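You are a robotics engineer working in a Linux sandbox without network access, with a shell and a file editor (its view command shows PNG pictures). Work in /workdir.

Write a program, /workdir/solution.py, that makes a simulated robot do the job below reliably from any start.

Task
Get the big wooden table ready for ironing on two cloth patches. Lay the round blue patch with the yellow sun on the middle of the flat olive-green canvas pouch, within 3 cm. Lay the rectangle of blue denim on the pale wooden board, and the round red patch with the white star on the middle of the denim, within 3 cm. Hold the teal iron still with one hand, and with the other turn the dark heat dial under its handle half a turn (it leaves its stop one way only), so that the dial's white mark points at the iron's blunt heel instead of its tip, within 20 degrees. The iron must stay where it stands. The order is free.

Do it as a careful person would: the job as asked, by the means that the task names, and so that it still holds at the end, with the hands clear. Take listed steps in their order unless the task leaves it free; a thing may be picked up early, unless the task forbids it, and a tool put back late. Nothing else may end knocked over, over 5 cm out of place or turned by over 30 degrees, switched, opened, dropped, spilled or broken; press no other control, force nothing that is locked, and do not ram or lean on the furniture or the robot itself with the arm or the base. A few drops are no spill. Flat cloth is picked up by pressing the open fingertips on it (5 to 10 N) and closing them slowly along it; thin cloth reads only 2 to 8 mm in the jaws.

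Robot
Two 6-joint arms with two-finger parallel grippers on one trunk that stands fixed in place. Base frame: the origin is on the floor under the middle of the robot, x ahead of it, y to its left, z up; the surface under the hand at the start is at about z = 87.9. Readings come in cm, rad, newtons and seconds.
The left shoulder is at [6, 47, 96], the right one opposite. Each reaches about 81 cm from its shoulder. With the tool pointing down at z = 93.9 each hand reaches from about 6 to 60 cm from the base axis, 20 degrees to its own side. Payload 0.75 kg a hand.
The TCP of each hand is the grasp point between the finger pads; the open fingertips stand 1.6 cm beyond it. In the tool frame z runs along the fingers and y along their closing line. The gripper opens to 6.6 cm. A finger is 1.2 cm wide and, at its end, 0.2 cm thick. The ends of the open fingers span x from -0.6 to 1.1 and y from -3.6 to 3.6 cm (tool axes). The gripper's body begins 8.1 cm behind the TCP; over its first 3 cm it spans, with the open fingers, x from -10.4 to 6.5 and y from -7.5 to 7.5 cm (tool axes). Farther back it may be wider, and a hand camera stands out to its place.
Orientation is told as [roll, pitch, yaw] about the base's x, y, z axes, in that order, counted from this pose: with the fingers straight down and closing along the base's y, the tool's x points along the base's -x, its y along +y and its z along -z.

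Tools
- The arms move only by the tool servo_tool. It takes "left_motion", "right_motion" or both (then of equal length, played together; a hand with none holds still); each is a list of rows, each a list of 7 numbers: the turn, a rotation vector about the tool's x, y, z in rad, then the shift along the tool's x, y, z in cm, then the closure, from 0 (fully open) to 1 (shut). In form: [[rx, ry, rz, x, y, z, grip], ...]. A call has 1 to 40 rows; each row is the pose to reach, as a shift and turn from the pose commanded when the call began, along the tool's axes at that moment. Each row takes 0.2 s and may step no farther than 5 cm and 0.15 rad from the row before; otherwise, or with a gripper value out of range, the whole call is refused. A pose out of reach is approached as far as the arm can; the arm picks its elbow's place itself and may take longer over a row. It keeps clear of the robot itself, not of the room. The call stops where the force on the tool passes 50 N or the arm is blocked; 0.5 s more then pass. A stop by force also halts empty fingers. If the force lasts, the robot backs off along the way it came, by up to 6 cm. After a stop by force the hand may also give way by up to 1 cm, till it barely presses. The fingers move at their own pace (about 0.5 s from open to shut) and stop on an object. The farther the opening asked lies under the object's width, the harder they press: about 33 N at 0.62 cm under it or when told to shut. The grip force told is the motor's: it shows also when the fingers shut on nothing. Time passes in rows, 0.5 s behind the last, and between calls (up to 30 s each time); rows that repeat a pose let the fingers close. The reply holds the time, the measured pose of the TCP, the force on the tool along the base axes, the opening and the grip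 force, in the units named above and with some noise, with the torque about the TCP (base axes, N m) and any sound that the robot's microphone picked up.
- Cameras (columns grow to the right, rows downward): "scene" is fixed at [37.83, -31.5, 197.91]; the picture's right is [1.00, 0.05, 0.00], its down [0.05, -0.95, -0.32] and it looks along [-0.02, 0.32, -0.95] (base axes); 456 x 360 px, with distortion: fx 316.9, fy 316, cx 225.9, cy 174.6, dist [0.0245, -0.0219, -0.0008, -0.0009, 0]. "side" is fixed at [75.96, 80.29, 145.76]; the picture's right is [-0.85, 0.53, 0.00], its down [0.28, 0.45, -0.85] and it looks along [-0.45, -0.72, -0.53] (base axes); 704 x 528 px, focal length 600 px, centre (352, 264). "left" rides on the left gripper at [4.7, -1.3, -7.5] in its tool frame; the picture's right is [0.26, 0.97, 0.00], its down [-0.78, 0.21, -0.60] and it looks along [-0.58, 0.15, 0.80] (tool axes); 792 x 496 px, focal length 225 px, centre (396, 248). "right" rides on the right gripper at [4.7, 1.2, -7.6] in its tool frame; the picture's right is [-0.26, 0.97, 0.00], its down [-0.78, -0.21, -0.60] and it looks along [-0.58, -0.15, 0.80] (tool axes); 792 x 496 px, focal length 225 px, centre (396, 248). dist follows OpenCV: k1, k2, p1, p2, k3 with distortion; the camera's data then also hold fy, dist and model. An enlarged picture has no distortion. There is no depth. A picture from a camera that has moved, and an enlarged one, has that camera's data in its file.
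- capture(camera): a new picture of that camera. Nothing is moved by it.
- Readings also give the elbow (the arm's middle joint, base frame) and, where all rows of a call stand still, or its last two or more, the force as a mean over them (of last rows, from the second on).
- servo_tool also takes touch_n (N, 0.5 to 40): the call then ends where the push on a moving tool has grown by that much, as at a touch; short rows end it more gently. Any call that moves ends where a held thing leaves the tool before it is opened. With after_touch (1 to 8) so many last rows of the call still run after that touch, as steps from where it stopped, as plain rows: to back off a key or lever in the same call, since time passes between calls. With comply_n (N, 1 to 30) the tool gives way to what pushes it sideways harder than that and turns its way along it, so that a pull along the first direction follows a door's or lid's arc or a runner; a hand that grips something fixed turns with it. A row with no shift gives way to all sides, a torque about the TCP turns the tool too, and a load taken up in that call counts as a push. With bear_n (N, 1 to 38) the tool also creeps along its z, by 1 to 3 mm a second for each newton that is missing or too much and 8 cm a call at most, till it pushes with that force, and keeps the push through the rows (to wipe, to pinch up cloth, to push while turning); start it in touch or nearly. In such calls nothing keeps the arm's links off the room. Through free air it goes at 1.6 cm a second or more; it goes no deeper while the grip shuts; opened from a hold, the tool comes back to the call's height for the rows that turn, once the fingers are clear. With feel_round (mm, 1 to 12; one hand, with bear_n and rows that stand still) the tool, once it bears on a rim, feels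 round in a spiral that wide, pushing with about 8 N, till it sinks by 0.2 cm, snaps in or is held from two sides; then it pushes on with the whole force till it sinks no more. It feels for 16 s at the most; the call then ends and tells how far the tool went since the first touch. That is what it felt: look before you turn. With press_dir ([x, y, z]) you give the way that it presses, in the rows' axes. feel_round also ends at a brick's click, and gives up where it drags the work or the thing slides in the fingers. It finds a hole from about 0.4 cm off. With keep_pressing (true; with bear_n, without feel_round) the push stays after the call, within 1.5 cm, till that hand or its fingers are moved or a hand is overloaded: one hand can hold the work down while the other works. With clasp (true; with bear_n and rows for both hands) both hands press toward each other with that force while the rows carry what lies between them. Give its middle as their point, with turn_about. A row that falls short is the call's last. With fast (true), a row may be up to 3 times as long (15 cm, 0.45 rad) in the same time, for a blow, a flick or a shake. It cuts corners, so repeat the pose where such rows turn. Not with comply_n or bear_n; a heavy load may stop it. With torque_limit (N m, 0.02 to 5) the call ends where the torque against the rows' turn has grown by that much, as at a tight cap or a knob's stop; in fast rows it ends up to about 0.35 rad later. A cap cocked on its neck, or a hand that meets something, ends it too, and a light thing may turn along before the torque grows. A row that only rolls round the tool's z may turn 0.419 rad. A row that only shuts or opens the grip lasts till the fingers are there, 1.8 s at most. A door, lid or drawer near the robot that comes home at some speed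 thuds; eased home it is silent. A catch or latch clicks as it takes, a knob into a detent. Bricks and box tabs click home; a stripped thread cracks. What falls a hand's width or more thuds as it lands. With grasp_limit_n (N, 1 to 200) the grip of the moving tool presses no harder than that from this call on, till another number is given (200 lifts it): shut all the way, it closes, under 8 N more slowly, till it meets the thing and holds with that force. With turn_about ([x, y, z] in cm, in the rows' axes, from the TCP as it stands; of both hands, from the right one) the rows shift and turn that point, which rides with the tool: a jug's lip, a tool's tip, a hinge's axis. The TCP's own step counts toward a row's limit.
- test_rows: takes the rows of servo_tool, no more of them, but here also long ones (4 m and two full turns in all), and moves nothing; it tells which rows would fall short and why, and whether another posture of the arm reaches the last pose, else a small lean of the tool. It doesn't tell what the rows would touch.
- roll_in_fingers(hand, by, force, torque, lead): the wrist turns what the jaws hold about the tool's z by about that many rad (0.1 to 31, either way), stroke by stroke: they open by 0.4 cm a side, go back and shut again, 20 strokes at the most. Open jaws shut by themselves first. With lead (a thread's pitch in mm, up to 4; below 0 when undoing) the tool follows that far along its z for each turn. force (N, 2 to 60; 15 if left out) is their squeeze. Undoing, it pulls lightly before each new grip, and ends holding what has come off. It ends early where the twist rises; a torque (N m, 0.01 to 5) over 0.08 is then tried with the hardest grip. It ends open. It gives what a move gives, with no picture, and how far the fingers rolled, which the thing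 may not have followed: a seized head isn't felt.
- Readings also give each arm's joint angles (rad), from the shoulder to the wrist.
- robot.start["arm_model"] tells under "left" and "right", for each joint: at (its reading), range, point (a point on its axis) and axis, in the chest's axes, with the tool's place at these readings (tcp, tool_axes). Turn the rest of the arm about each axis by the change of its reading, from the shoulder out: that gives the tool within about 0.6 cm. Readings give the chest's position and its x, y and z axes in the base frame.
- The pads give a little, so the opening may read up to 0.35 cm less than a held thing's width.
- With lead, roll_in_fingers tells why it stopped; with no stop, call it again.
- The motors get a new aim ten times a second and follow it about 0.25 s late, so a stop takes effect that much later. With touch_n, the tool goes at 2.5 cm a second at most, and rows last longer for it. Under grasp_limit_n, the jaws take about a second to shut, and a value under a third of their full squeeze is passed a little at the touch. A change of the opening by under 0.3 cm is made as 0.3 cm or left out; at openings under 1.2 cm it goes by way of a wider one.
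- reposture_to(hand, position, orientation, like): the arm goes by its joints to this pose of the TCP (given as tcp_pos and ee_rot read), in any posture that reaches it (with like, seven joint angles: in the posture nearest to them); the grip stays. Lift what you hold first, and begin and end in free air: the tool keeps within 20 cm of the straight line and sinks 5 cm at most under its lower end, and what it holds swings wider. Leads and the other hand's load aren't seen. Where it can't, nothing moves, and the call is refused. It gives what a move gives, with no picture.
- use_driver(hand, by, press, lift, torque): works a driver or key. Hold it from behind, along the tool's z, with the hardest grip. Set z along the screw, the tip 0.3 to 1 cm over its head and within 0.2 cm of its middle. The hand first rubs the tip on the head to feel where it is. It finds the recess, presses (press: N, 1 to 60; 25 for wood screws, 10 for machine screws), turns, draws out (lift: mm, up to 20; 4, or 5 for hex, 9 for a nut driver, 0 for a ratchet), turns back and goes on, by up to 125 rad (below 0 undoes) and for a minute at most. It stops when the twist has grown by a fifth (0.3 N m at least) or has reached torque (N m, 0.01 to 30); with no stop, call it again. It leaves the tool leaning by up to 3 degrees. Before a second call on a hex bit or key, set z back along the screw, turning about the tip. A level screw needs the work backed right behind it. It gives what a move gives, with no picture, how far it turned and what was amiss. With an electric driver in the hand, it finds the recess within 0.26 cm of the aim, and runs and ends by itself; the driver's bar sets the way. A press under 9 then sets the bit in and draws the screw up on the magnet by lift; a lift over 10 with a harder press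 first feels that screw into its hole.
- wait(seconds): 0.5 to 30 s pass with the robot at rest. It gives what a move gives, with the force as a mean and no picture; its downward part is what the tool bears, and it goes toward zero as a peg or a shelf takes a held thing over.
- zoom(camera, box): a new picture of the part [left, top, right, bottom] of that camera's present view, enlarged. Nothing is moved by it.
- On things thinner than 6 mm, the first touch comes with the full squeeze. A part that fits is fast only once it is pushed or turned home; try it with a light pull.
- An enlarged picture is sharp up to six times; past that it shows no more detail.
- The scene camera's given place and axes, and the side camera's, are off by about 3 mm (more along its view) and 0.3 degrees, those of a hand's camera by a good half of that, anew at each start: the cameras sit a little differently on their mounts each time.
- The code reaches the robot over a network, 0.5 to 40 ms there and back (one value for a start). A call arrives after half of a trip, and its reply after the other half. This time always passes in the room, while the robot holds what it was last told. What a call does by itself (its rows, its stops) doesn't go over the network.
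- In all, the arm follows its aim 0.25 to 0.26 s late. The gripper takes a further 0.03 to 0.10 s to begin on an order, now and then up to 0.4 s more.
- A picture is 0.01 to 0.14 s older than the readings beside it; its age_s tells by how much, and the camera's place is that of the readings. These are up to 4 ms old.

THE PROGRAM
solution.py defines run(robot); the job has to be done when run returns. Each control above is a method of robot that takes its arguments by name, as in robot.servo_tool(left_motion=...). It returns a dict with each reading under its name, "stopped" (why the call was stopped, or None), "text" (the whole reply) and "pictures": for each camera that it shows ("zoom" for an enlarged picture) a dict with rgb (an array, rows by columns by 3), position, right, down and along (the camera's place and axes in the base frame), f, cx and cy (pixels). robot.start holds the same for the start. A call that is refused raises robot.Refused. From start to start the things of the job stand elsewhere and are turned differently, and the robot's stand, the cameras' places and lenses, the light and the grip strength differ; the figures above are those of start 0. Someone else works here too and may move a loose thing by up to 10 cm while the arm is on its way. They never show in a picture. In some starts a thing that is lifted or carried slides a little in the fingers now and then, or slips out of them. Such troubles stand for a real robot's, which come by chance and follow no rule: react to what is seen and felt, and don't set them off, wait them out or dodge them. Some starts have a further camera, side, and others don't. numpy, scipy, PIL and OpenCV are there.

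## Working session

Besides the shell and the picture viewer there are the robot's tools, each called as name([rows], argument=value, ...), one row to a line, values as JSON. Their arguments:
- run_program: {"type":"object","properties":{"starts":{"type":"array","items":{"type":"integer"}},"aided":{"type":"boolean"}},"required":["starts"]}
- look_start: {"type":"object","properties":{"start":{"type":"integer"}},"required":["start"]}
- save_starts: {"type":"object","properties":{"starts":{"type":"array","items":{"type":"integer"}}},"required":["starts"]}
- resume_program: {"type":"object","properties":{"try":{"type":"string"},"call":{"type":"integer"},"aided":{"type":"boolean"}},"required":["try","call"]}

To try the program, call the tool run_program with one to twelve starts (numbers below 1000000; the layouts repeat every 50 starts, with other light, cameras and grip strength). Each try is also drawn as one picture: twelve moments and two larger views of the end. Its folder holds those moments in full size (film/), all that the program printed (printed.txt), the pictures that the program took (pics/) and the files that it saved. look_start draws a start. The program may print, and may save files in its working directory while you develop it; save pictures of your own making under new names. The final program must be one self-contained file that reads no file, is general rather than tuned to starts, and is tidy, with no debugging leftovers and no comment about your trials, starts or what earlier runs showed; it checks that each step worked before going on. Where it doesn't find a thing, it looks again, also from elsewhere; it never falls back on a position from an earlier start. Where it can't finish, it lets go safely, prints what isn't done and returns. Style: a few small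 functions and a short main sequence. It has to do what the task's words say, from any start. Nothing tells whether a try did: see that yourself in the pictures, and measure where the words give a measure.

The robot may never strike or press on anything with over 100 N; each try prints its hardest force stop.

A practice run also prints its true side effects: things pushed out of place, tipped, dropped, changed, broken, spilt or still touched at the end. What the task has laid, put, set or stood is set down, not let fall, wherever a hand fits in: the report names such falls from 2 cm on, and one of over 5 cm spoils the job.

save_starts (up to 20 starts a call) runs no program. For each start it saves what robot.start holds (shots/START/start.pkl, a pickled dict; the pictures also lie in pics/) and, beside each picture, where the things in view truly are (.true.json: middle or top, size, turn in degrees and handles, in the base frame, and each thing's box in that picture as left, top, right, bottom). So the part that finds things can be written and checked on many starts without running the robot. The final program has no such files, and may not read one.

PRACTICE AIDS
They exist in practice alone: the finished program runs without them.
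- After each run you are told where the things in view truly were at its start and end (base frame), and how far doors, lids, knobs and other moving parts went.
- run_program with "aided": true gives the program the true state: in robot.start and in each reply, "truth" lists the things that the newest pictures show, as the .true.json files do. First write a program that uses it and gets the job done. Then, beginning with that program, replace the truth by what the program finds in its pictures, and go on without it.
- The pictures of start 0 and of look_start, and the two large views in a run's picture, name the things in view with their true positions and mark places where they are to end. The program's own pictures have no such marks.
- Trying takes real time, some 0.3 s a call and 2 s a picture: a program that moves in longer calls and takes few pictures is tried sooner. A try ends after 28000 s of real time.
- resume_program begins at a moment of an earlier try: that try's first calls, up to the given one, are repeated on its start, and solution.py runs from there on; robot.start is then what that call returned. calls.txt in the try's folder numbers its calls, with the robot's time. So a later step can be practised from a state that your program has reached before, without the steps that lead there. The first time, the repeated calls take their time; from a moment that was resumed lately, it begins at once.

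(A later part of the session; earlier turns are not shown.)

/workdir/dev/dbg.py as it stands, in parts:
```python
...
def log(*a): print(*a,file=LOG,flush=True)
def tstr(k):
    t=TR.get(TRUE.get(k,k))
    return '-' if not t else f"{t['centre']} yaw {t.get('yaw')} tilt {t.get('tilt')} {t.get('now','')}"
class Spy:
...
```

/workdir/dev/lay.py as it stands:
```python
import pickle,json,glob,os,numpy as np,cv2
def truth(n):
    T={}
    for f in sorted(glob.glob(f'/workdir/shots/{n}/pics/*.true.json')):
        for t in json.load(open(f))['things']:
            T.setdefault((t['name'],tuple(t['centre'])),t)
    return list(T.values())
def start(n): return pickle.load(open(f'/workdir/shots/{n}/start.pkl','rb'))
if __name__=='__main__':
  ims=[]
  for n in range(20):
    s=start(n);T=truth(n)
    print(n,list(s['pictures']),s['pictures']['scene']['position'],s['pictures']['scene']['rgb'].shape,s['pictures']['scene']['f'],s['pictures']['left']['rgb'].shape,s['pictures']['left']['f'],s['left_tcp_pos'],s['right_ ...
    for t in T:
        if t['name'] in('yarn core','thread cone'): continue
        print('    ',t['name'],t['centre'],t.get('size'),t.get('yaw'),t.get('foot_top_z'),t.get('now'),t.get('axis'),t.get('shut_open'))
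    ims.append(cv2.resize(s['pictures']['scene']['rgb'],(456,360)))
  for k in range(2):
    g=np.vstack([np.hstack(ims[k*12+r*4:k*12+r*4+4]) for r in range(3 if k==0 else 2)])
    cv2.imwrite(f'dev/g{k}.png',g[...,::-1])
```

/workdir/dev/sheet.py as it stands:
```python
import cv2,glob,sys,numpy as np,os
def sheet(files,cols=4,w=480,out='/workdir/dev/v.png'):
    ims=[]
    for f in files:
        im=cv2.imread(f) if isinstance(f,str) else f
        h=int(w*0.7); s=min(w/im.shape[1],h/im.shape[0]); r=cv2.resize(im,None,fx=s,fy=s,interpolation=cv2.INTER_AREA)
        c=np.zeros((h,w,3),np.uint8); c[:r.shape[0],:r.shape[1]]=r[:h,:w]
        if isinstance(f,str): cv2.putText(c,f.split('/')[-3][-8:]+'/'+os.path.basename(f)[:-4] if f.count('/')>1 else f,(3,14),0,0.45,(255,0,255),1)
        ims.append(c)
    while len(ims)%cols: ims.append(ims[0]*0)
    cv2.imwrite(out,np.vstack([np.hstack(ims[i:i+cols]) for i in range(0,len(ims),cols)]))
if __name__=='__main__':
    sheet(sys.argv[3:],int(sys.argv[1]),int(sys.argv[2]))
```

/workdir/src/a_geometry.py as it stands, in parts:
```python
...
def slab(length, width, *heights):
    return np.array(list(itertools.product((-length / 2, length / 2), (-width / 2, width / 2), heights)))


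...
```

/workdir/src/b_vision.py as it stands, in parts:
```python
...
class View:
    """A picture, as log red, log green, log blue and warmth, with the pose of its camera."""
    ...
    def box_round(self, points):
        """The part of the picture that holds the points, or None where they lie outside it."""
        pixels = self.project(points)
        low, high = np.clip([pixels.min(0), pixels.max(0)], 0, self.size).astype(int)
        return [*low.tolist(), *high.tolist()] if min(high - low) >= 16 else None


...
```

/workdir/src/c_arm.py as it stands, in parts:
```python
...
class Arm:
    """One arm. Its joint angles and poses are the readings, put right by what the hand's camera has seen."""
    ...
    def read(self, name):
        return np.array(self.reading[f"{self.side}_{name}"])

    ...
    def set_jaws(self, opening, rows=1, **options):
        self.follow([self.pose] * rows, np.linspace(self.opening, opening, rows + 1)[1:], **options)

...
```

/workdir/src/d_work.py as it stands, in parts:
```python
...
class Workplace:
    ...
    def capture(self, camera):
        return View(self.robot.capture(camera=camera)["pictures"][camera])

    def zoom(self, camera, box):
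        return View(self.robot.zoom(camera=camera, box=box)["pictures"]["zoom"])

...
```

View /workdir/dev/v.png

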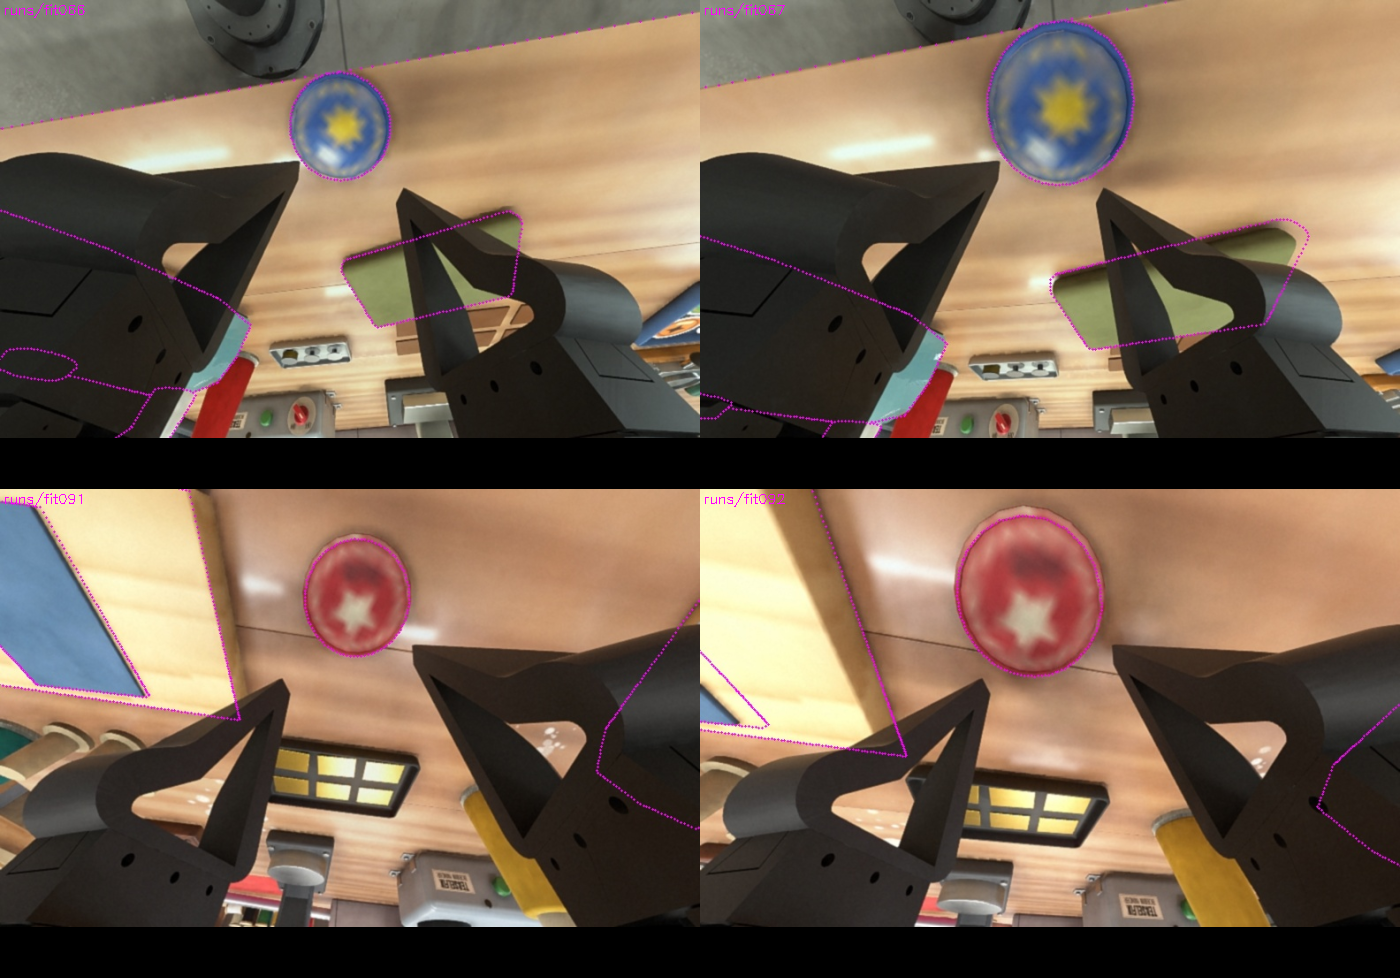

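```bash
cd /workdir && grep -h -e "red" -e "gap" runs/017_start0/log.txt | tail -22 | cut -c1-200; cat > dev/m7.py <<'E'
def run(robot):
    robot=Spy(robot); a=Arm(robot,'right'); WATCH.append('red patch')
    def shot(k):
        cv2.imwrite(f'h{k}.jpg',robot.zoom(camera='right',box=[200,0,600,280])['pictures']['zoom']['rgb'][...,::-1])
        p=robot.capture(camera='side')['pictures']['side']; box=View(p).box_round(a.read('tcp_pos')+slab(9,9,-2,2))
        cv2.imwrite(f's{k}.jpg',robot.zoom(camera='side',box=box)['pictures']['zoom']['rgb'][...,::-1]); log(tstr('red patch'))
    shot(0)
    for k,o in enumerate((5.8,4.5,2.5)):
        a.set_jaws(o,grasp_limit_n=12); shot(k+1)
E
dev/mk m7; python3 -c "
import sys; sys.path.insert(0,'dev')
from lay import *
for n in (0,27,16):
  print([t for t in truth(n) if 'patch' in t['name']])"
```

```text
18 37.1 l travel<park<survey 33 [ 33.5  23.9 -24.1   0. ] [22.85, 64.67, 115.73] F [-5.8, -6.5, -10.8] gap 6.6 0.0 
  fit 17 | red patch m0.93 s1.00 at [33.77 -7.83 88.  ] -2 d0.3 true [33.8, -7.6, 88.1] yaw 72.0 tilt 0 
26 48.6 l travel<approach<take_patch 35 [ 14.4 -40.4  17.8   0. ] [42.39, 27.52, 96.74] F [-11.2, 7.0, -1.6] gap 6.6 0.0 
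28 50.5 l glide<settle<approach 6 [-0.7  0.1  4.4  0. ] [43.26, 27.17, 92.8] F [1.4, -2.1, 7.0] gap 6.6 0.0 
29 51.4 l glide<settle<approach 2 [0.2 0.5 0.5 0. ] [43.1, 27.61, 92.18] F [3.8, -2.5, 7.0] gap 6.6 0.1 
31 52.8 l glide<settle<approach 3 [0.1 0.2 1.5 0. ] [43.07, 27.76, 90.78] F [3.9, -2.1, 6.5] gap 6.6 0.2 
32 55.3 l touch_down<take_patch<lay_patch 10 [0. 0. 0. 0.] [43.02, 27.8, 90.13] F [1.7, -1.2, 6.3] gap 6.6 0.0 
33 57.2 l glide<take_patch<lay_patch 7 [ 2.4 -0.   0.   0. ] [41.55, 27.99, 89.6] F [24.3, -7.4, 7.4] gap 6.58 0.0 
34 58.2 l set_jaws<grip<take_patch 1 [ 0. -0. -0.  1.] [41.37, 28.07, 89.57] F [17.2, -4.6, 7.4] gap 6.35 9.9 
35 59.5 l glide<take_patch<lay_patch 4 [-0.1  0.  -3.5  1. ] [40.43, 28.11, 91.39] F [-0.2, 1.1, -9.2] gap 6.35 9.7 
36 63.1 l travel<approach<put_patch 12 [-10.4  14.5  -2.4   1. ] [50.13, 42.85, 94.88] F [-13.2, 1.5, -2.2] gap 6.35 9.8 
38 64.6 l glide<settle<approach 4 [-0.2  0.8  2.3  1. ] [50.3, 43.34, 93.0] F [2.7, -1.6, 6.7] gap 6.35 9.7 
39 65.6 l glide<settle<approach 2 [0.2 0.3 0.4 1. ] [49.87, 43.58, 92.28] F [5.8, -0.9, 6.1] gap 6.35 9.5 
40 66.5 l glide<settle<approach 2 [-0.  -0.1 -0.3  1. ] [49.87, 43.58, 92.28] F [-5.5, -0.1, 0.2] gap 6.35 10.2 
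41 69.0 l touch_down<put_patch<lay_patch 10 [-0.  0.  0.  1.] [49.99, 43.65, 91.77] F [2.2, -0.3, 5.8] gap 6.35 9.5 
42 70.1 l set_jaws<put_patch<lay_patch 1 [0. 0. 0. 0.] [49.94, 43.64, 91.75] F [-11.1, 0.6, -4.4] gap 6.35 9.7 
43 71.8 l glide<put_patch<lay_patch 6 [-1.5  0.  -2.   0. ] [51.03, 44.15, 93.36] F [-19.3, -0.9, -3.3] gap 6.35 10.1 
44 73.2 l glide<put_patch<lay_patch 4 [ 0.  0. -3.  0.] [51.0, 44.25, 95.08] F [-6.3, -0.6, -7.5] gap 6.35 9.7 
45 80.8 l travel<park<survey 35 [ 15.2  32.3 -19.9   0. ] [22.57, 65.82, 115.92] F [9.5, 8.9, 9.2] gap 6.35 9.5 
  fit 29 | red patch m0.93 s1.00 at [33.77 -7.83 88.  ] -2 d0.3 true [33.8, -7.6, 88.1] yaw 72.0 tilt 0 
55 85.2 l set_jaws 1 [0. 0. 0. 0.] [22.57, 65.82, 115.92] F [9.1, 9.1, 8.6] gap 6.35 9.8 
56 85.9 r set_jaws 1 [ 0.  0. -0.  0.] [22.12, -64.18, 115.68] F [4.9, -4.0, 5.0] gap 6.6 0.2 
1155 solution.py
[{'name': 'iron-on patch', 'centre': [38.1, 28.9, 88.1], 'size': [7.0, 7.0, 0.3], 'yaw': -131.0, 'tilt': 0, 'foot_top_z': [87.9, 88.2], 'box': [416, 169, 456, 208]}, {'name': 'sew-on patch', 'centre': [33.8, -7.6, 88.1], 'size': [7.0, 7.0, 0.3], 'yaw': 72.0, 'tilt': 0, 'foot_top_z': [87.9, 88.2], 'box': [168, 56, 228, 119]}]
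[{'name': 'iron-on patch', 'centre': [29.9, 29.0, 88.1], 'size': [7.0, 7.0, 0.3], 'yaw': 58.0, 'tilt': 0, 'foot_top_z': [88.0, 88.3], 'box': [238, 62, 293, 124]}, {'name': 'sew-on patch', 'centre': [49.5, -20.0, 88.1], 'size': [7.0, 7.0, 0.3], 'yaw': -88.0, 'tilt': 0, 'foot_top_z': [88.0, 88.3]}]
[{'name': 'iron-on patch', 'centre': [36.3, 37.1, 89.1], 'size': [7.0, 7.0, 0.3], 'yaw': -103.0, 'tilt': 0, 'foot_top_z': [88.9, 89.2], 'box': [306, 123, 351, 171]}, {'name': 'sew-on patch', 'centre': [44.5, -15.4, 89.1], 'size': [7.0, 7.0, 0.3], 'yaw': -90.0, 'tilt': 0, 'foot_top_z': [88.9, 89.2]}]
```

resume_program(try="026_start0", call=229, aided=true)

```text
start 0: the program ran to its end; ended at 440 s after 15 calls; force stops 0; side effects: patch is still touched; patch doesn't lie flat; picture: runs/027_start0/film.png
truly, at the start (base frame, cm): iron-on patch middle [38.1, 28.9, 88.1], turned -131.0 degrees; stiff canvas pouch middle [48.2, 42.4, 88.9], turned -15.0 degrees; stiffened denim cuff middle [27.9, -36.7, 88.1], turned 171.0 degrees; sanded sign board middle [45.9, -24.2, 88.9], turned -96.0 degrees; sew-on patch middle [33.8, -7.6, 88.1], turned 72.0 degrees; iron middle [44.6, 13.6, 95.5], turned 172.0 degrees; iron heat dial middle [43.1, 13.8, 95.8], turned to 0.0 degrees (shut 0.0, open 270.0); yarn core middle [57.6, -47.5, 90.4], turned -96.0 degrees; thread cone middle [58.9, -54.7, 93.7], turned -146.0 degrees; yarn core middle [58.2, -41.5, 90.4], turned -96.0 degrees; yarn core middle [58.8, -35.6, 90.4], turned -96.0 degrees; thread cone middle [64.5, 10.1, 93.7], turned 108.0 degrees
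truly, at the end (base frame, cm): iron-on patch middle [48.3, 42.5, 90.1], turned -104.0 degrees; stiff canvas pouch middle [48.2, 42.4, 88.9], turned -15.0 degrees; stiffened denim cuff middle [45.6, -24.1, 90.1], turned -168.0 degrees; sanded sign board middle [45.9, -24.2, 88.9], turned -96.0 degrees; sew-on patch middle [33.1, -8.7, 90.0], turned 58.0 degrees; iron middle [44.7, 13.8, 95.5], turned 171.0 degrees; iron heat dial middle [43.2, 14.0, 95.8], turned to 179.8 degrees (shut 0.0, open 270.0); brass tag middle [59.8, -12.3, 88.4], turned -94.0 degrees; brass tag middle [59.2, -17.5, 88.4], turned -92.0 degrees; brass tag middle [58.7, -22.7, 88.4], turned -99.0 degrees; brass tag tray middle [61.6, -17.8, 88.7], turned -96.0 degrees; thread cone middle [63.6, 1.1, 93.7], turned 21.0 degrees; brass tag middle [64.5, -12.8, 88.4], turned -94.0 degrees; brass tag middle [64.0, -18.0, 88.4], turned -95.0 degrees; brass tag middle [63.5, -23.2, 88.4], turned -96.0 degrees; thread cone middle [64.5, 10.1, 93.7], turned 108.0 degrees
truly, parts that move: iron heat dial turns from 0 (shut) to 270 (open) degrees: 0 at the start, 0 to 179.8 on the way, 179.8 at the end; yarn winder crank turns from 0 (shut) to 360 (open) degrees: 0 at the start, 0 to 0 on the way, 0 at the end; yarn winder spindle turns from 0 (shut) to 360 (open) degrees: 0 at the start, 0 to 0 on the way, 0 at the end
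```

```bash
cd /workdir && cat runs/027_start0/log.txt; python3 dev/sheet.py 4 440 runs/027_start0/h?.jpg runs/027_start0/s?.jpg
```

```text
[33.5, -7.9, 88.1] yaw 69.0 tilt 0 
4 436.4 r play<follow<set_jaws 1 [0.  0.  0.  0.1] [34.15, -6.19, 89.57] F [12.3, 20.6, 7.0] gap 5.77 0.8 
[33.5, -8.0, 89.1] yaw 68.0 tilt 3 
8 438.0 r play<follow<set_jaws 1 [-0.  -0.  -0.   0.3] [34.35, -6.8, 89.54] F [1.6, 1.3, 2.3] gap 4.39 0.4 
[33.4, -8.7, 89.7] yaw 65.0 tilt 7 
12 440.4 r play<follow<set_jaws 1 [ 0.   0.  -0.   0.6] [34.5, -6.92, 89.54] F [-3.2, -7.5, 0.5] gap 2.55 3.3 
[33.1, -8.7, 90.0] yaw 58.0 tilt 18 
```

View /workdir/dev/v.png

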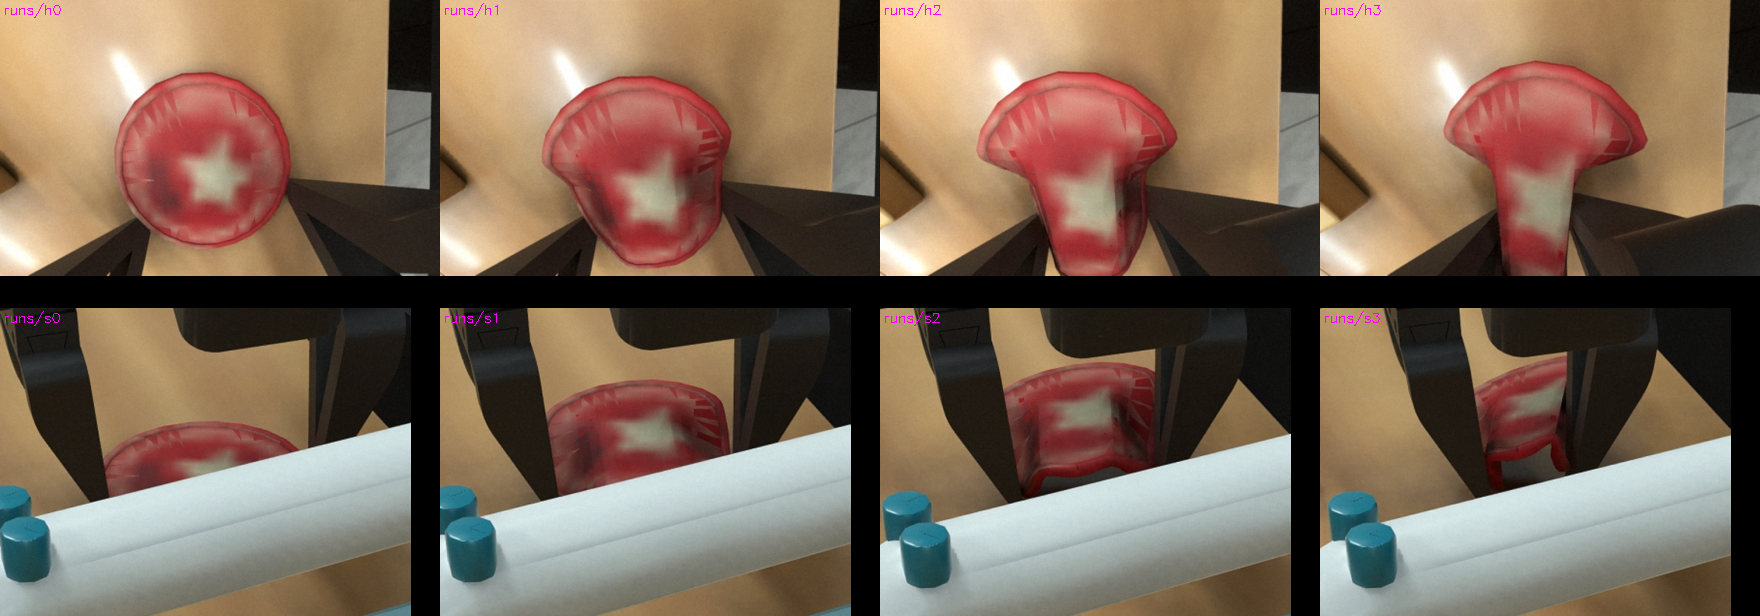

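```bash
cd /workdir && dev/lg 026_start16 | awk '/SURVEY/{c++} c>=3&&c<=5' | cut -c1-150 | grep -v "play [23] " | head -90
```

```text
SURVEY denim 20.0 blue patch 0.5 red patch 12.1 dial 180 True
143 283.0 r play 1 [-0. 0. -0. 0.8] [21.54,-63.65,115.87] gap 1.68 0.1 
144 292.2 r play 40 [16.3 37. 19.7 0.8] [39.77,-26.79,98.2] gap 1.68 0.2 
145 293.5 r play 4 [-1.1 0.2 0.5 0.8] [39.42,-25.87,97.61] gap 1.68 0.1  err [ 0.3 0.1 -0.6] [ 7 18 -5 -19 -3 17]
 look 56 [0.4 0.3 0.3] [-0.6 -0.1 -0.4] denim m0.97 s0.78 at [ 38.9 -25.6] 137 d0.1 true [38.6,-25.9,89.1] yaw -133.0 |tab 0.5 0.8 |iro 0.7 0.3 |boa 1
147 296.0 r play 6 [0.5 1.1 5.1 0.8] [38.71,-26.01,92.84] gap 1.68 0.1  err [-0.1 0.1 -0.1] [ 1 5 -5 3 7 -2]
 look 57 [-0. -0.1 0. ] [ 0. -0.1 -0.1] denim m0.98 s0.74 at [ 39. -25.7] 137 d0.1 true [38.6,-25.9,89.1] yaw -133.0 |tab 0.2 0.8 |iro 0.6 0.2 |boa 0.
150 300.4 r play 10 [-0. -0. -0. 0.8] [38.98,-26.27,90.92] gap 1.41 0.8 
 look 58 [-0. -0.2 -0.1] [ 0.3 -0.2 -0.2] denim m0.99 s0.71 at [ 39.1 -25.7] 137 d0.1 true [38.7,-25.8,89.1] yaw -133.0 |tab 0.1 0.8 |boa 0.7 0.2 |red
152 302.9 r play 6 [-1. 3.9 0.1 0.8] [35.43,-26.28,90.91] gap 1.54 0.0  err [ 0.5 -0. 0. ] [ -3 7 -10 -8 -2 2]
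 look 59 [-0. -0. -0.] [ 0.1 -0.1 0.1] denim m1.00 s0.59 at [ 35.5 -25.8] 137 d0.1 true [35.2,-25.9,89.1] yaw -134.0 |tab 0.2 0.9 |boa 0.8 0.2 |red 0.
154 305.2 r play 5 [-0.5 -0.3 -7.1 0.8] [35.13,-26.08,96.81] gap 1.61 0.0  err [-0.6 -0. -0.1] [ 7 -8 14 2 2 6]
 look 60 [0.2 0. 0.1] [-0.2 0.3 0.7] denim m0.97 s0.71 at [ 35.3 -25.8] 137 d0.2 true [34.9,-25.9,89.1] yaw -134.0 |tab 0.4 0.8 |iro 0.6 0.4 |boa 0.9 
156 307.0 r play 1 [-0. 0. 0. 0.] [35.08,-26.08,96.84] gap 6.6 0.1 
157 315.8 r play 40 [-4.5 8.2 0.4 0. ] [26.31,-23.24,96.63] gap 6.6 0.0 
158 318.4 r play 10 [-0.4 1.4 0.1 0. ] [25.81,-22.47,95.59] gap 6.6 0.1  err [0.1 0.1 0.3] [ 1 6 -8 -11 18 12]
 look 61 [ 0.4 -0.1 0.2] [ 1.1 0.4 -0.3] denim m1.00 s0.63 at [ 35.6 -25.6] 137 d0.3 true [34.9,-25.9,89.1] yaw -134.0 |tab 0.3 0.4 |iro 0.7 0.9 |pou 
160 321.3 r play 9 [-0. 4.7 5.6 0. ] [27.33,-23.28,88.58] gap 6.6 0.1  err [ 0. 0.1 -0. ] [ 0 3 -4 0 2 -1]
 look 62 [-0.1 -0. -0.1] [ 0.1 -0.1 -0. ] denim m0.74 s0.67 at [ 35.5 -25.7] 137 d0.1 true [34.9,-25.9,89.1] yaw -134.0 |tab 0.5 0.3 |iro 0.5 0.4 |pou
162 323.9 r play 7 [-0.3 -3.7 3.6 0. ] [31.75,-25.9,88.47] gap 6.6 0.1  err [-0. -0. -0.2] [ 0 4 -1 3 0 -2]
163 326.1 r play 8 [-0.3 -5.1 -3.9 0. ] [31.74,-25.76,94.62] gap 6.6 0.1  err [ 0. -0. 0.] [-2 0 -4 5 4 2]
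164 328.6 r play 8 [-0. 0. 0. 0.8] [31.76,-25.7,94.82] gap 1.41 0.0 
165 329.6 r play 1 [-0. 0. 0. 1.] [31.77,-25.71,94.83] gap 0.19 33.3 
166 330.9 r play 4 [-0.1 -2.7 -2.1 1. ] [31.67,-25.71,98.01] gap 0.18 33.1  err [-0.1 -0.1 -0.2] [ 0 1 5 2 -1 8]
167 334.7 r play 16 [-12.5 -10.5 15.9 1. ] [54.25,-24.8,97.98] gap 0.18 32.9  err [-0.1 0.4 -0.4] [ 1 4 -4 37 -12 -25]
 look 63 [-0.2 0.6 -0.2] [-1. 0. -0.1] board m0.91 s0.15 at [ 58.9 -24.1] 91 d0.0 true [58.5,-24.3,89.9] yaw -90.0 |red 0.9 0.4
170 340.0 r play 12 [ 0. -0. 0. 0.] [54.61,-25.88,96.82] gap 6.6 0.0 
173 345.2 r play 13 [-0.6 0.9 -2.1 0. ] [51.6,-25.26,95.49] gap 6.6 0.0  err [0.1 0. 0.1] [ 0 -1 -1 -4 -1 2]
174 346.8 r play 5 [-0.4 -3.3 -5.8 0. ] [51.58,-25.25,100.22] gap 6.6 0.0  err [ 0. -0.1 -0.3] [-1 5 -1 2 3 4] err [-0.3 -0.6 -0.9] [-76 18 16 56 -1 -
SURVEY denim 3.8 blue patch 0.5 red patch 14.0 dial 180 True
184 363.0 r play 1 [-0. -0. 0. 0.8] [21.97,-63.91,115.29] gap 1.5 0.0 
185 372.1 r play 40 [-3.4 39.5 14.6 0.8] [54.54,-39.24,105.65] gap 1.5 0.1 
186 376.1 r play 17 [-13.4 3.4 6.9 0.8] [55.53,-25.06,99.46] gap 1.5 0.1  err [ 0.4 0.2 -0.6] [ 10 26 -27 -28 3 5]
 look 71 [-0.1 -0.3 0.1] [ 0.4 -0.4 -0.5] denim m0.94 s0.84 at [ 55.2 -24.6] 166 d0.1 true [54.8,-24.7,91.1] yaw -105.0 |tab 0.7 0.3 |iro 0.7 0.3 |pou
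188 378.5 r play 6 [0. 0.7 2.6 0.8] [54.94,-24.95,94.79] gap 1.5 0.1  err [-0.2 0. -0.2] [1 0 4 0 2 0]
 look 72 [ 0. -0. -0.] [-0. -0. -0.] denim m0.99 s0.76 at [ 55.2 -24.6] 166 d0.0 true [54.8,-24.7,91.1] yaw -105.0 |tab 0.8 0.3 |iro 0.7 0.2 |pou 1.0 
192 383.9 r play 10 [0. 0. 0.7 0.8] [55.09,-25.14,92.94] gap 1.54 1.5 
 look 73 [-0.1 0. -0. ] [-0.1 -0. 0.1] denim m0.97 s0.72 at [ 55.2 -24.6] 165 d0.0 true [54.8,-24.7,91.1] yaw -105.0 |tab 0.2 0.4 |iro 0.7 0.1 |pou 0.
194 390.6 r play 27 [-4.9 19.8 0.5 0.8] [35.23,-25.28,92.9] gap 1.47 0.1 heard=thud err [ 0.5 -0.1 0.2] [ -6 8 -19 -7 12 -4]
 look 74 [-0.2 0.1 -0.1] [-0.6 -1.8 -0. ] denim m0.97 s0.67 at [ 35.8 -24.8] 166 d0.2 true [35.2,-25.0,91.1] yaw -105.0 |tab 0.1 0.9 |iro 0.5 0.2 |boa
 look 75 [ 0.1 -0.1 0.1] [-0.1 0.3 -0.1] denim m0.90 s0.65 at [ 35.2 -24.8] 165 d0.1 true [34.6,-24.9,91.1] yaw -105.0 |tab 0.1 0.9 |iro 0.6 0.2 |boa 
198 394.8 r play 5 [-0.3 0.1 -7. 0.8] [34.02,-25.11,98.72] gap 1.5 0.1  err [-0.6 0.1 -0.2] [10 -4 10 3 6 4]
 look 76 [-0.3 -0.1 -0.1] [ 0.3 0.4 -0.7] denim m0.96 s0.70 at [ 34.8 -24.9] 165 d0.4 true [34.4,-24.9,91.1] yaw -105.0 |tab 0.0 0.8 |iro 0.5 0.4 |boa
200 396.7 r play 1 [0. 0. 0. 0.] [33.98,-25.1,98.81] gap 6.6 0.1 
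201 405.5 r play 40 [-2.4 8.5 0.3 0. ] [25.22,-24.6,98.53] gap 6.6 0.1 
202 407.7 r play 8 [-0.4 1.2 0.4 0. ] [24.98,-24.14,97.43] gap 6.6 0.0  err [ 0.1 -0.1 0.3] [ 5 5 -3 -14 22 14]
 look 77 [ 0.5 -0.2 0.4] [-1.1 2.2 -0.9] denim m0.62 s0.93 at [ 34.4 -24.4] 165 d0.6 true [34.4,-24.9,91.1] yaw -105.0 |tab 0.2 0.5 |iro 0.8 0.9 |pou 
204 410.6 r play 9 [-0.9 5. 4.9 0. ] [26.14,-23.82,90.57] gap 6.6 0.1  err [0.1 0.2 0. ] [ -1 5 -10 5 3 -7]
 look 78 [ 0.7 0. -0.1] [0.8 0.3 0.7] denim m0.71 s0.99 at [ 33.4 -24.4] 179 d1.0 true [34.4,-24.9,91.1] yaw -105.0 |tab 0.3 0.5 |iro 0.5 0.8 |pou 0.1
206 412.9 r play 5 [ 0.5 -2.5 2.2 0. ] [28.93,-25.49,90.45] gap 6.6 0.1  err [-0.1 0. -0.2] [ 3 4 5 -6 -4 10]
208 415.9 r play 8 [-0.1 -4.6 -3.7 0. ] [28.9,-25.31,96.57] gap 6.6 0.1  err [ 0. -0. 0.] [ 0 2 -2 0 4 6]
209 418.1 r play 8 [-0. 0. 0. 0.8] [28.84,-25.29,96.64] gap 1.3 0.2 
210 419.0 r play 1 [0. 0. 0. 1.] [28.85,-25.28,96.68] gap 0.0 25.7 
SETBACK the denim is not in the jaws,which read 0.0 cm
211 419.8 r play 1 [0. 0. 0. 1.] [28.85,-25.28,96.68] gap 0.0 25.6 
212 420.9 r play 1 [0. 0. 0. 0.] [28.86,-25.32,96.67] gap 6.57 0.1 
213 423.5 r play 10 [ 0.4 0.2 -6.9 0. ] [23.45,-23.62,100.54] gap 6.57 0.1  err [ 0. 0. -0.] [ 2 4 1 -8 2 12] err [ 0.3 -0.7 -1.2] [-32 44 6 27 5 -27]
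225 448.9 l play 40 [ 17.8 -40.4 1.5 0. ] [36.68,22.51,112.24] gap 6.6 0.0 
226 450.3 l play 4 [ 0.5 -1.2 0.3 0. ] [36.17,21.35,112.09] gap 6.6 0.1  err [ 0.2 -0.3 -0.7] [-13 24 -10 23 7 -10]
 look 88 [ 0. -0.4 0.1] [0.6 0.1 0.2] table m0.77 s0.64 at [33.2 0. ] 0 d0.1 true - |iro 0.6 0.4 |pou 1.0 0.9 |boa 0.3 0.2 |red 0.2 0.8 |blu 0.9 1.0 e
233 470.3 r play 40 [20.7 37.1 5.5 0. ] [34.41,-22.17,111.74] gap 6.57 0.0 
 look 92 [-0.7 0.1 -0.3] [-1.9 2.5 0.6] table m0.40 s0.62 at [33.2 0. ] 0 d0.0 true - |iro 0.7 0.6 |boa 0.8 0.9 |red 0.0 0.7 |den 1.0 1.0 err [-0.4 0.
SURVEY denim 4.2 blue patch 0.5 red patch 13.9 dial 180 True
241 486.3 r play 1 [-0. -0. -0. 0.8] [22.08,-63.07,116.23] gap 1.47 0.0 
242 495.5 r play 40 [20.7 34.5 16.1 0.8] [34.61,-25.29,99.46] gap 1.47 0.0 
 look 96 [0.2 0.2 0.1] [0.1 0.4 0.8] denim m0.82 s0.83 at [ 34.8 -25. ] 166 d0.3 true [34.4,-24.9,91.1] yaw -105.0 |tab 0.2 0.8 |iro 0.6 0.4 |boa 0.8 
245 499.1 r play 6 [ 0.5 -0. 4.3 0.8] [34.36,-24.88,94.96] gap 1.47 0.0  err [0. 0.2 0.2] [ 2 0 -6 3 1 0]
 look 97 [-0.3 0. -0.2] [ 0.3 -0.9 0.1] denim m0.96 s0.68 at [ 34.8 -24.9] 166 d0.1 true [34.4,-24.9,91.1] yaw -105.0 |tab 0.2 0.8 |iro 0.4 0.2 |boa 0
250 505.5 r play 10 [-0. -0. -0. 0.8] [34.87,-25.0,92.94] gap 1.48 0.8 
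 look 98 [-0.1 0.2 0.1] [-0.2 -0.1 -1. ] denim m0.89 s0.71 at [ 34.7 -24.7] 165 d0.2 true [34.4,-24.9,91.1] yaw -105.0 |tab 0.1 0.9 |iro 0.6 0.2 |boa 
252 508.1 r play 6 [-4. -1.3 -0.1 0.8] [35.48,-21.41,92.91] gap 1.51 1.0  err [ 0.3 -0.3 0.1] [ -6 -10 12 -8 -18 -3]
 look 99 [-0.1 -1.2 -0.1] [-0. 0.3 -0.6] denim m0.87 s0.72 at [ 35.3 -22.4] 165 d1.4 true [35.0,-21.5,91.1] yaw -105.0 |tab 0.1 0.8 |iro 0.6 0.2 |boa 
254 510.3 r play 4 [-1.7 -0.2 0.1 0.8] [35.37,-19.77,92.93] gap 1.47 0.3  err [ 0.1 -0.1 -0. ] [-2 0 0 -2 0 1]
 look 100 [ 0.2 0.1 -0.1] [0.4 2. 0.9] denim m0.88 s0.66 at [ 35. -20.6] 165 d0.3 true [34.9,-19.8,91.1] yaw -105.0 |tab 0.1 0.9 |iro 0.6 0.2 |boa 0.1
256 512.6 r play 5 [-0.3 0. -7.4 0.8] [35.08,-19.32,98.32] gap 1.47 0.1  err [-0.3 0.5 -0.7] [10 19 -4 8 2 5]
 look 101 [-0.1 0.6 0.2] [-0.3 -1.6 0.8] denim m0.88 s0.79 at [ 35. -19.9] 167 d0.7 true [34.8,-19.7,91.1] yaw -105.0 |tab 0.2 0.8 |iro 0.6 0.4 |boa 0
258 514.5 r play 1 [0. 0. 0. 0.] [35.04,-19.36,98.31] gap 6.58 0.0 
259 523.3 r play 40 [-1.9 9.9 -1.1 0. ] [24.95,-19.61,98.71] gap 6.58 0.0 
260 525.2 r play 7 [-0.2 2.1 1.2 0. ] [24.68,-19.26,97.27] gap 6.58 0.0  err [ 0.1 -0.2 -0. ] [ 5 7 9 -20 15 18]
 look 102 [-0.1 -0.5 0. ] [ 2.2 -0.1 0.1] denim m0.70 s0.86 at [ 34.8 -20.2] 166 d0.3 true [34.8,-19.7,91.1] yaw -105.0 |tab 0.2 0.7 |iro 0.7 1.0 |pou
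262 528.2 r play 9 [-0.2 4.4 5.5 0. ] [26.54,-19.35,90.48] gap 6.58 0.1  err [ 0. 0.1 -0. ] [-1 0 0 -2 -4 0]
 look 103 [ 0.1 -1.2 0.5] [1.1 2.5 0.3] denim m0.58 s0.96 at [ 33.6 -20.9] 164 d1.4 true [34.8,-19.7,91.1] yaw -105.0 |tab 0.1 0.7 |iro 0.3 0.9 |pou 0
264 530.5 r play 5 [-0.8 -2.4 3.1 0. ] [30.39,-19.92,90.32] gap 6.58 0.1  err [-0. 0.1 0. ] [ 0 1 -4 4 0 -4]
265 532.4 r play 7 [ 0.4 -5.3 -3.6 0. ] [30.32,-20.08,95.61] gap 6.58 0.1  err [-0. -0. -0.3] [-1 2 5 0 -7 6]
267 537.3 r play 8 [-0. 0. 0. 0.8] [30.36,-20.07,96.07] gap 1.1 0.1 
268 538.1 r play 1 [-0. 0. 0. 1.] [30.37,-20.08,96.09] gap 0.2 33.5 
269 539.4 r play 4 [ 0. -2.8 -2. 1. ] [30.22,-20.04,99.29] gap 0.18 33.6  err [-0.1 -0.1 -0.3] [ 3 3 9 -5 -1 12]
270 541.0 r play 5 [ 1.8 -0.4 6.3 1. ] [34.92,-22.84,97.46] gap 0.18 33.3  err [-0.1 0.1 0.1] [ 0 -8 0 10 -7 -19]
 look 104 [ 0.6 0. -0.7] [-1.8 -0.9 -0.8] board m0.85 s0.29 at [ 38.8 -24.2] 90 d0.2 true [38.8,-22.8,89.9] yaw -90.0 |tab 0.9 0.1 |iro 0.5 0.2
274 547.5 r play 12 [ 0. -0. -0. 0.] [33.88,-22.7,96.12] gap 6.6 0.0 
```

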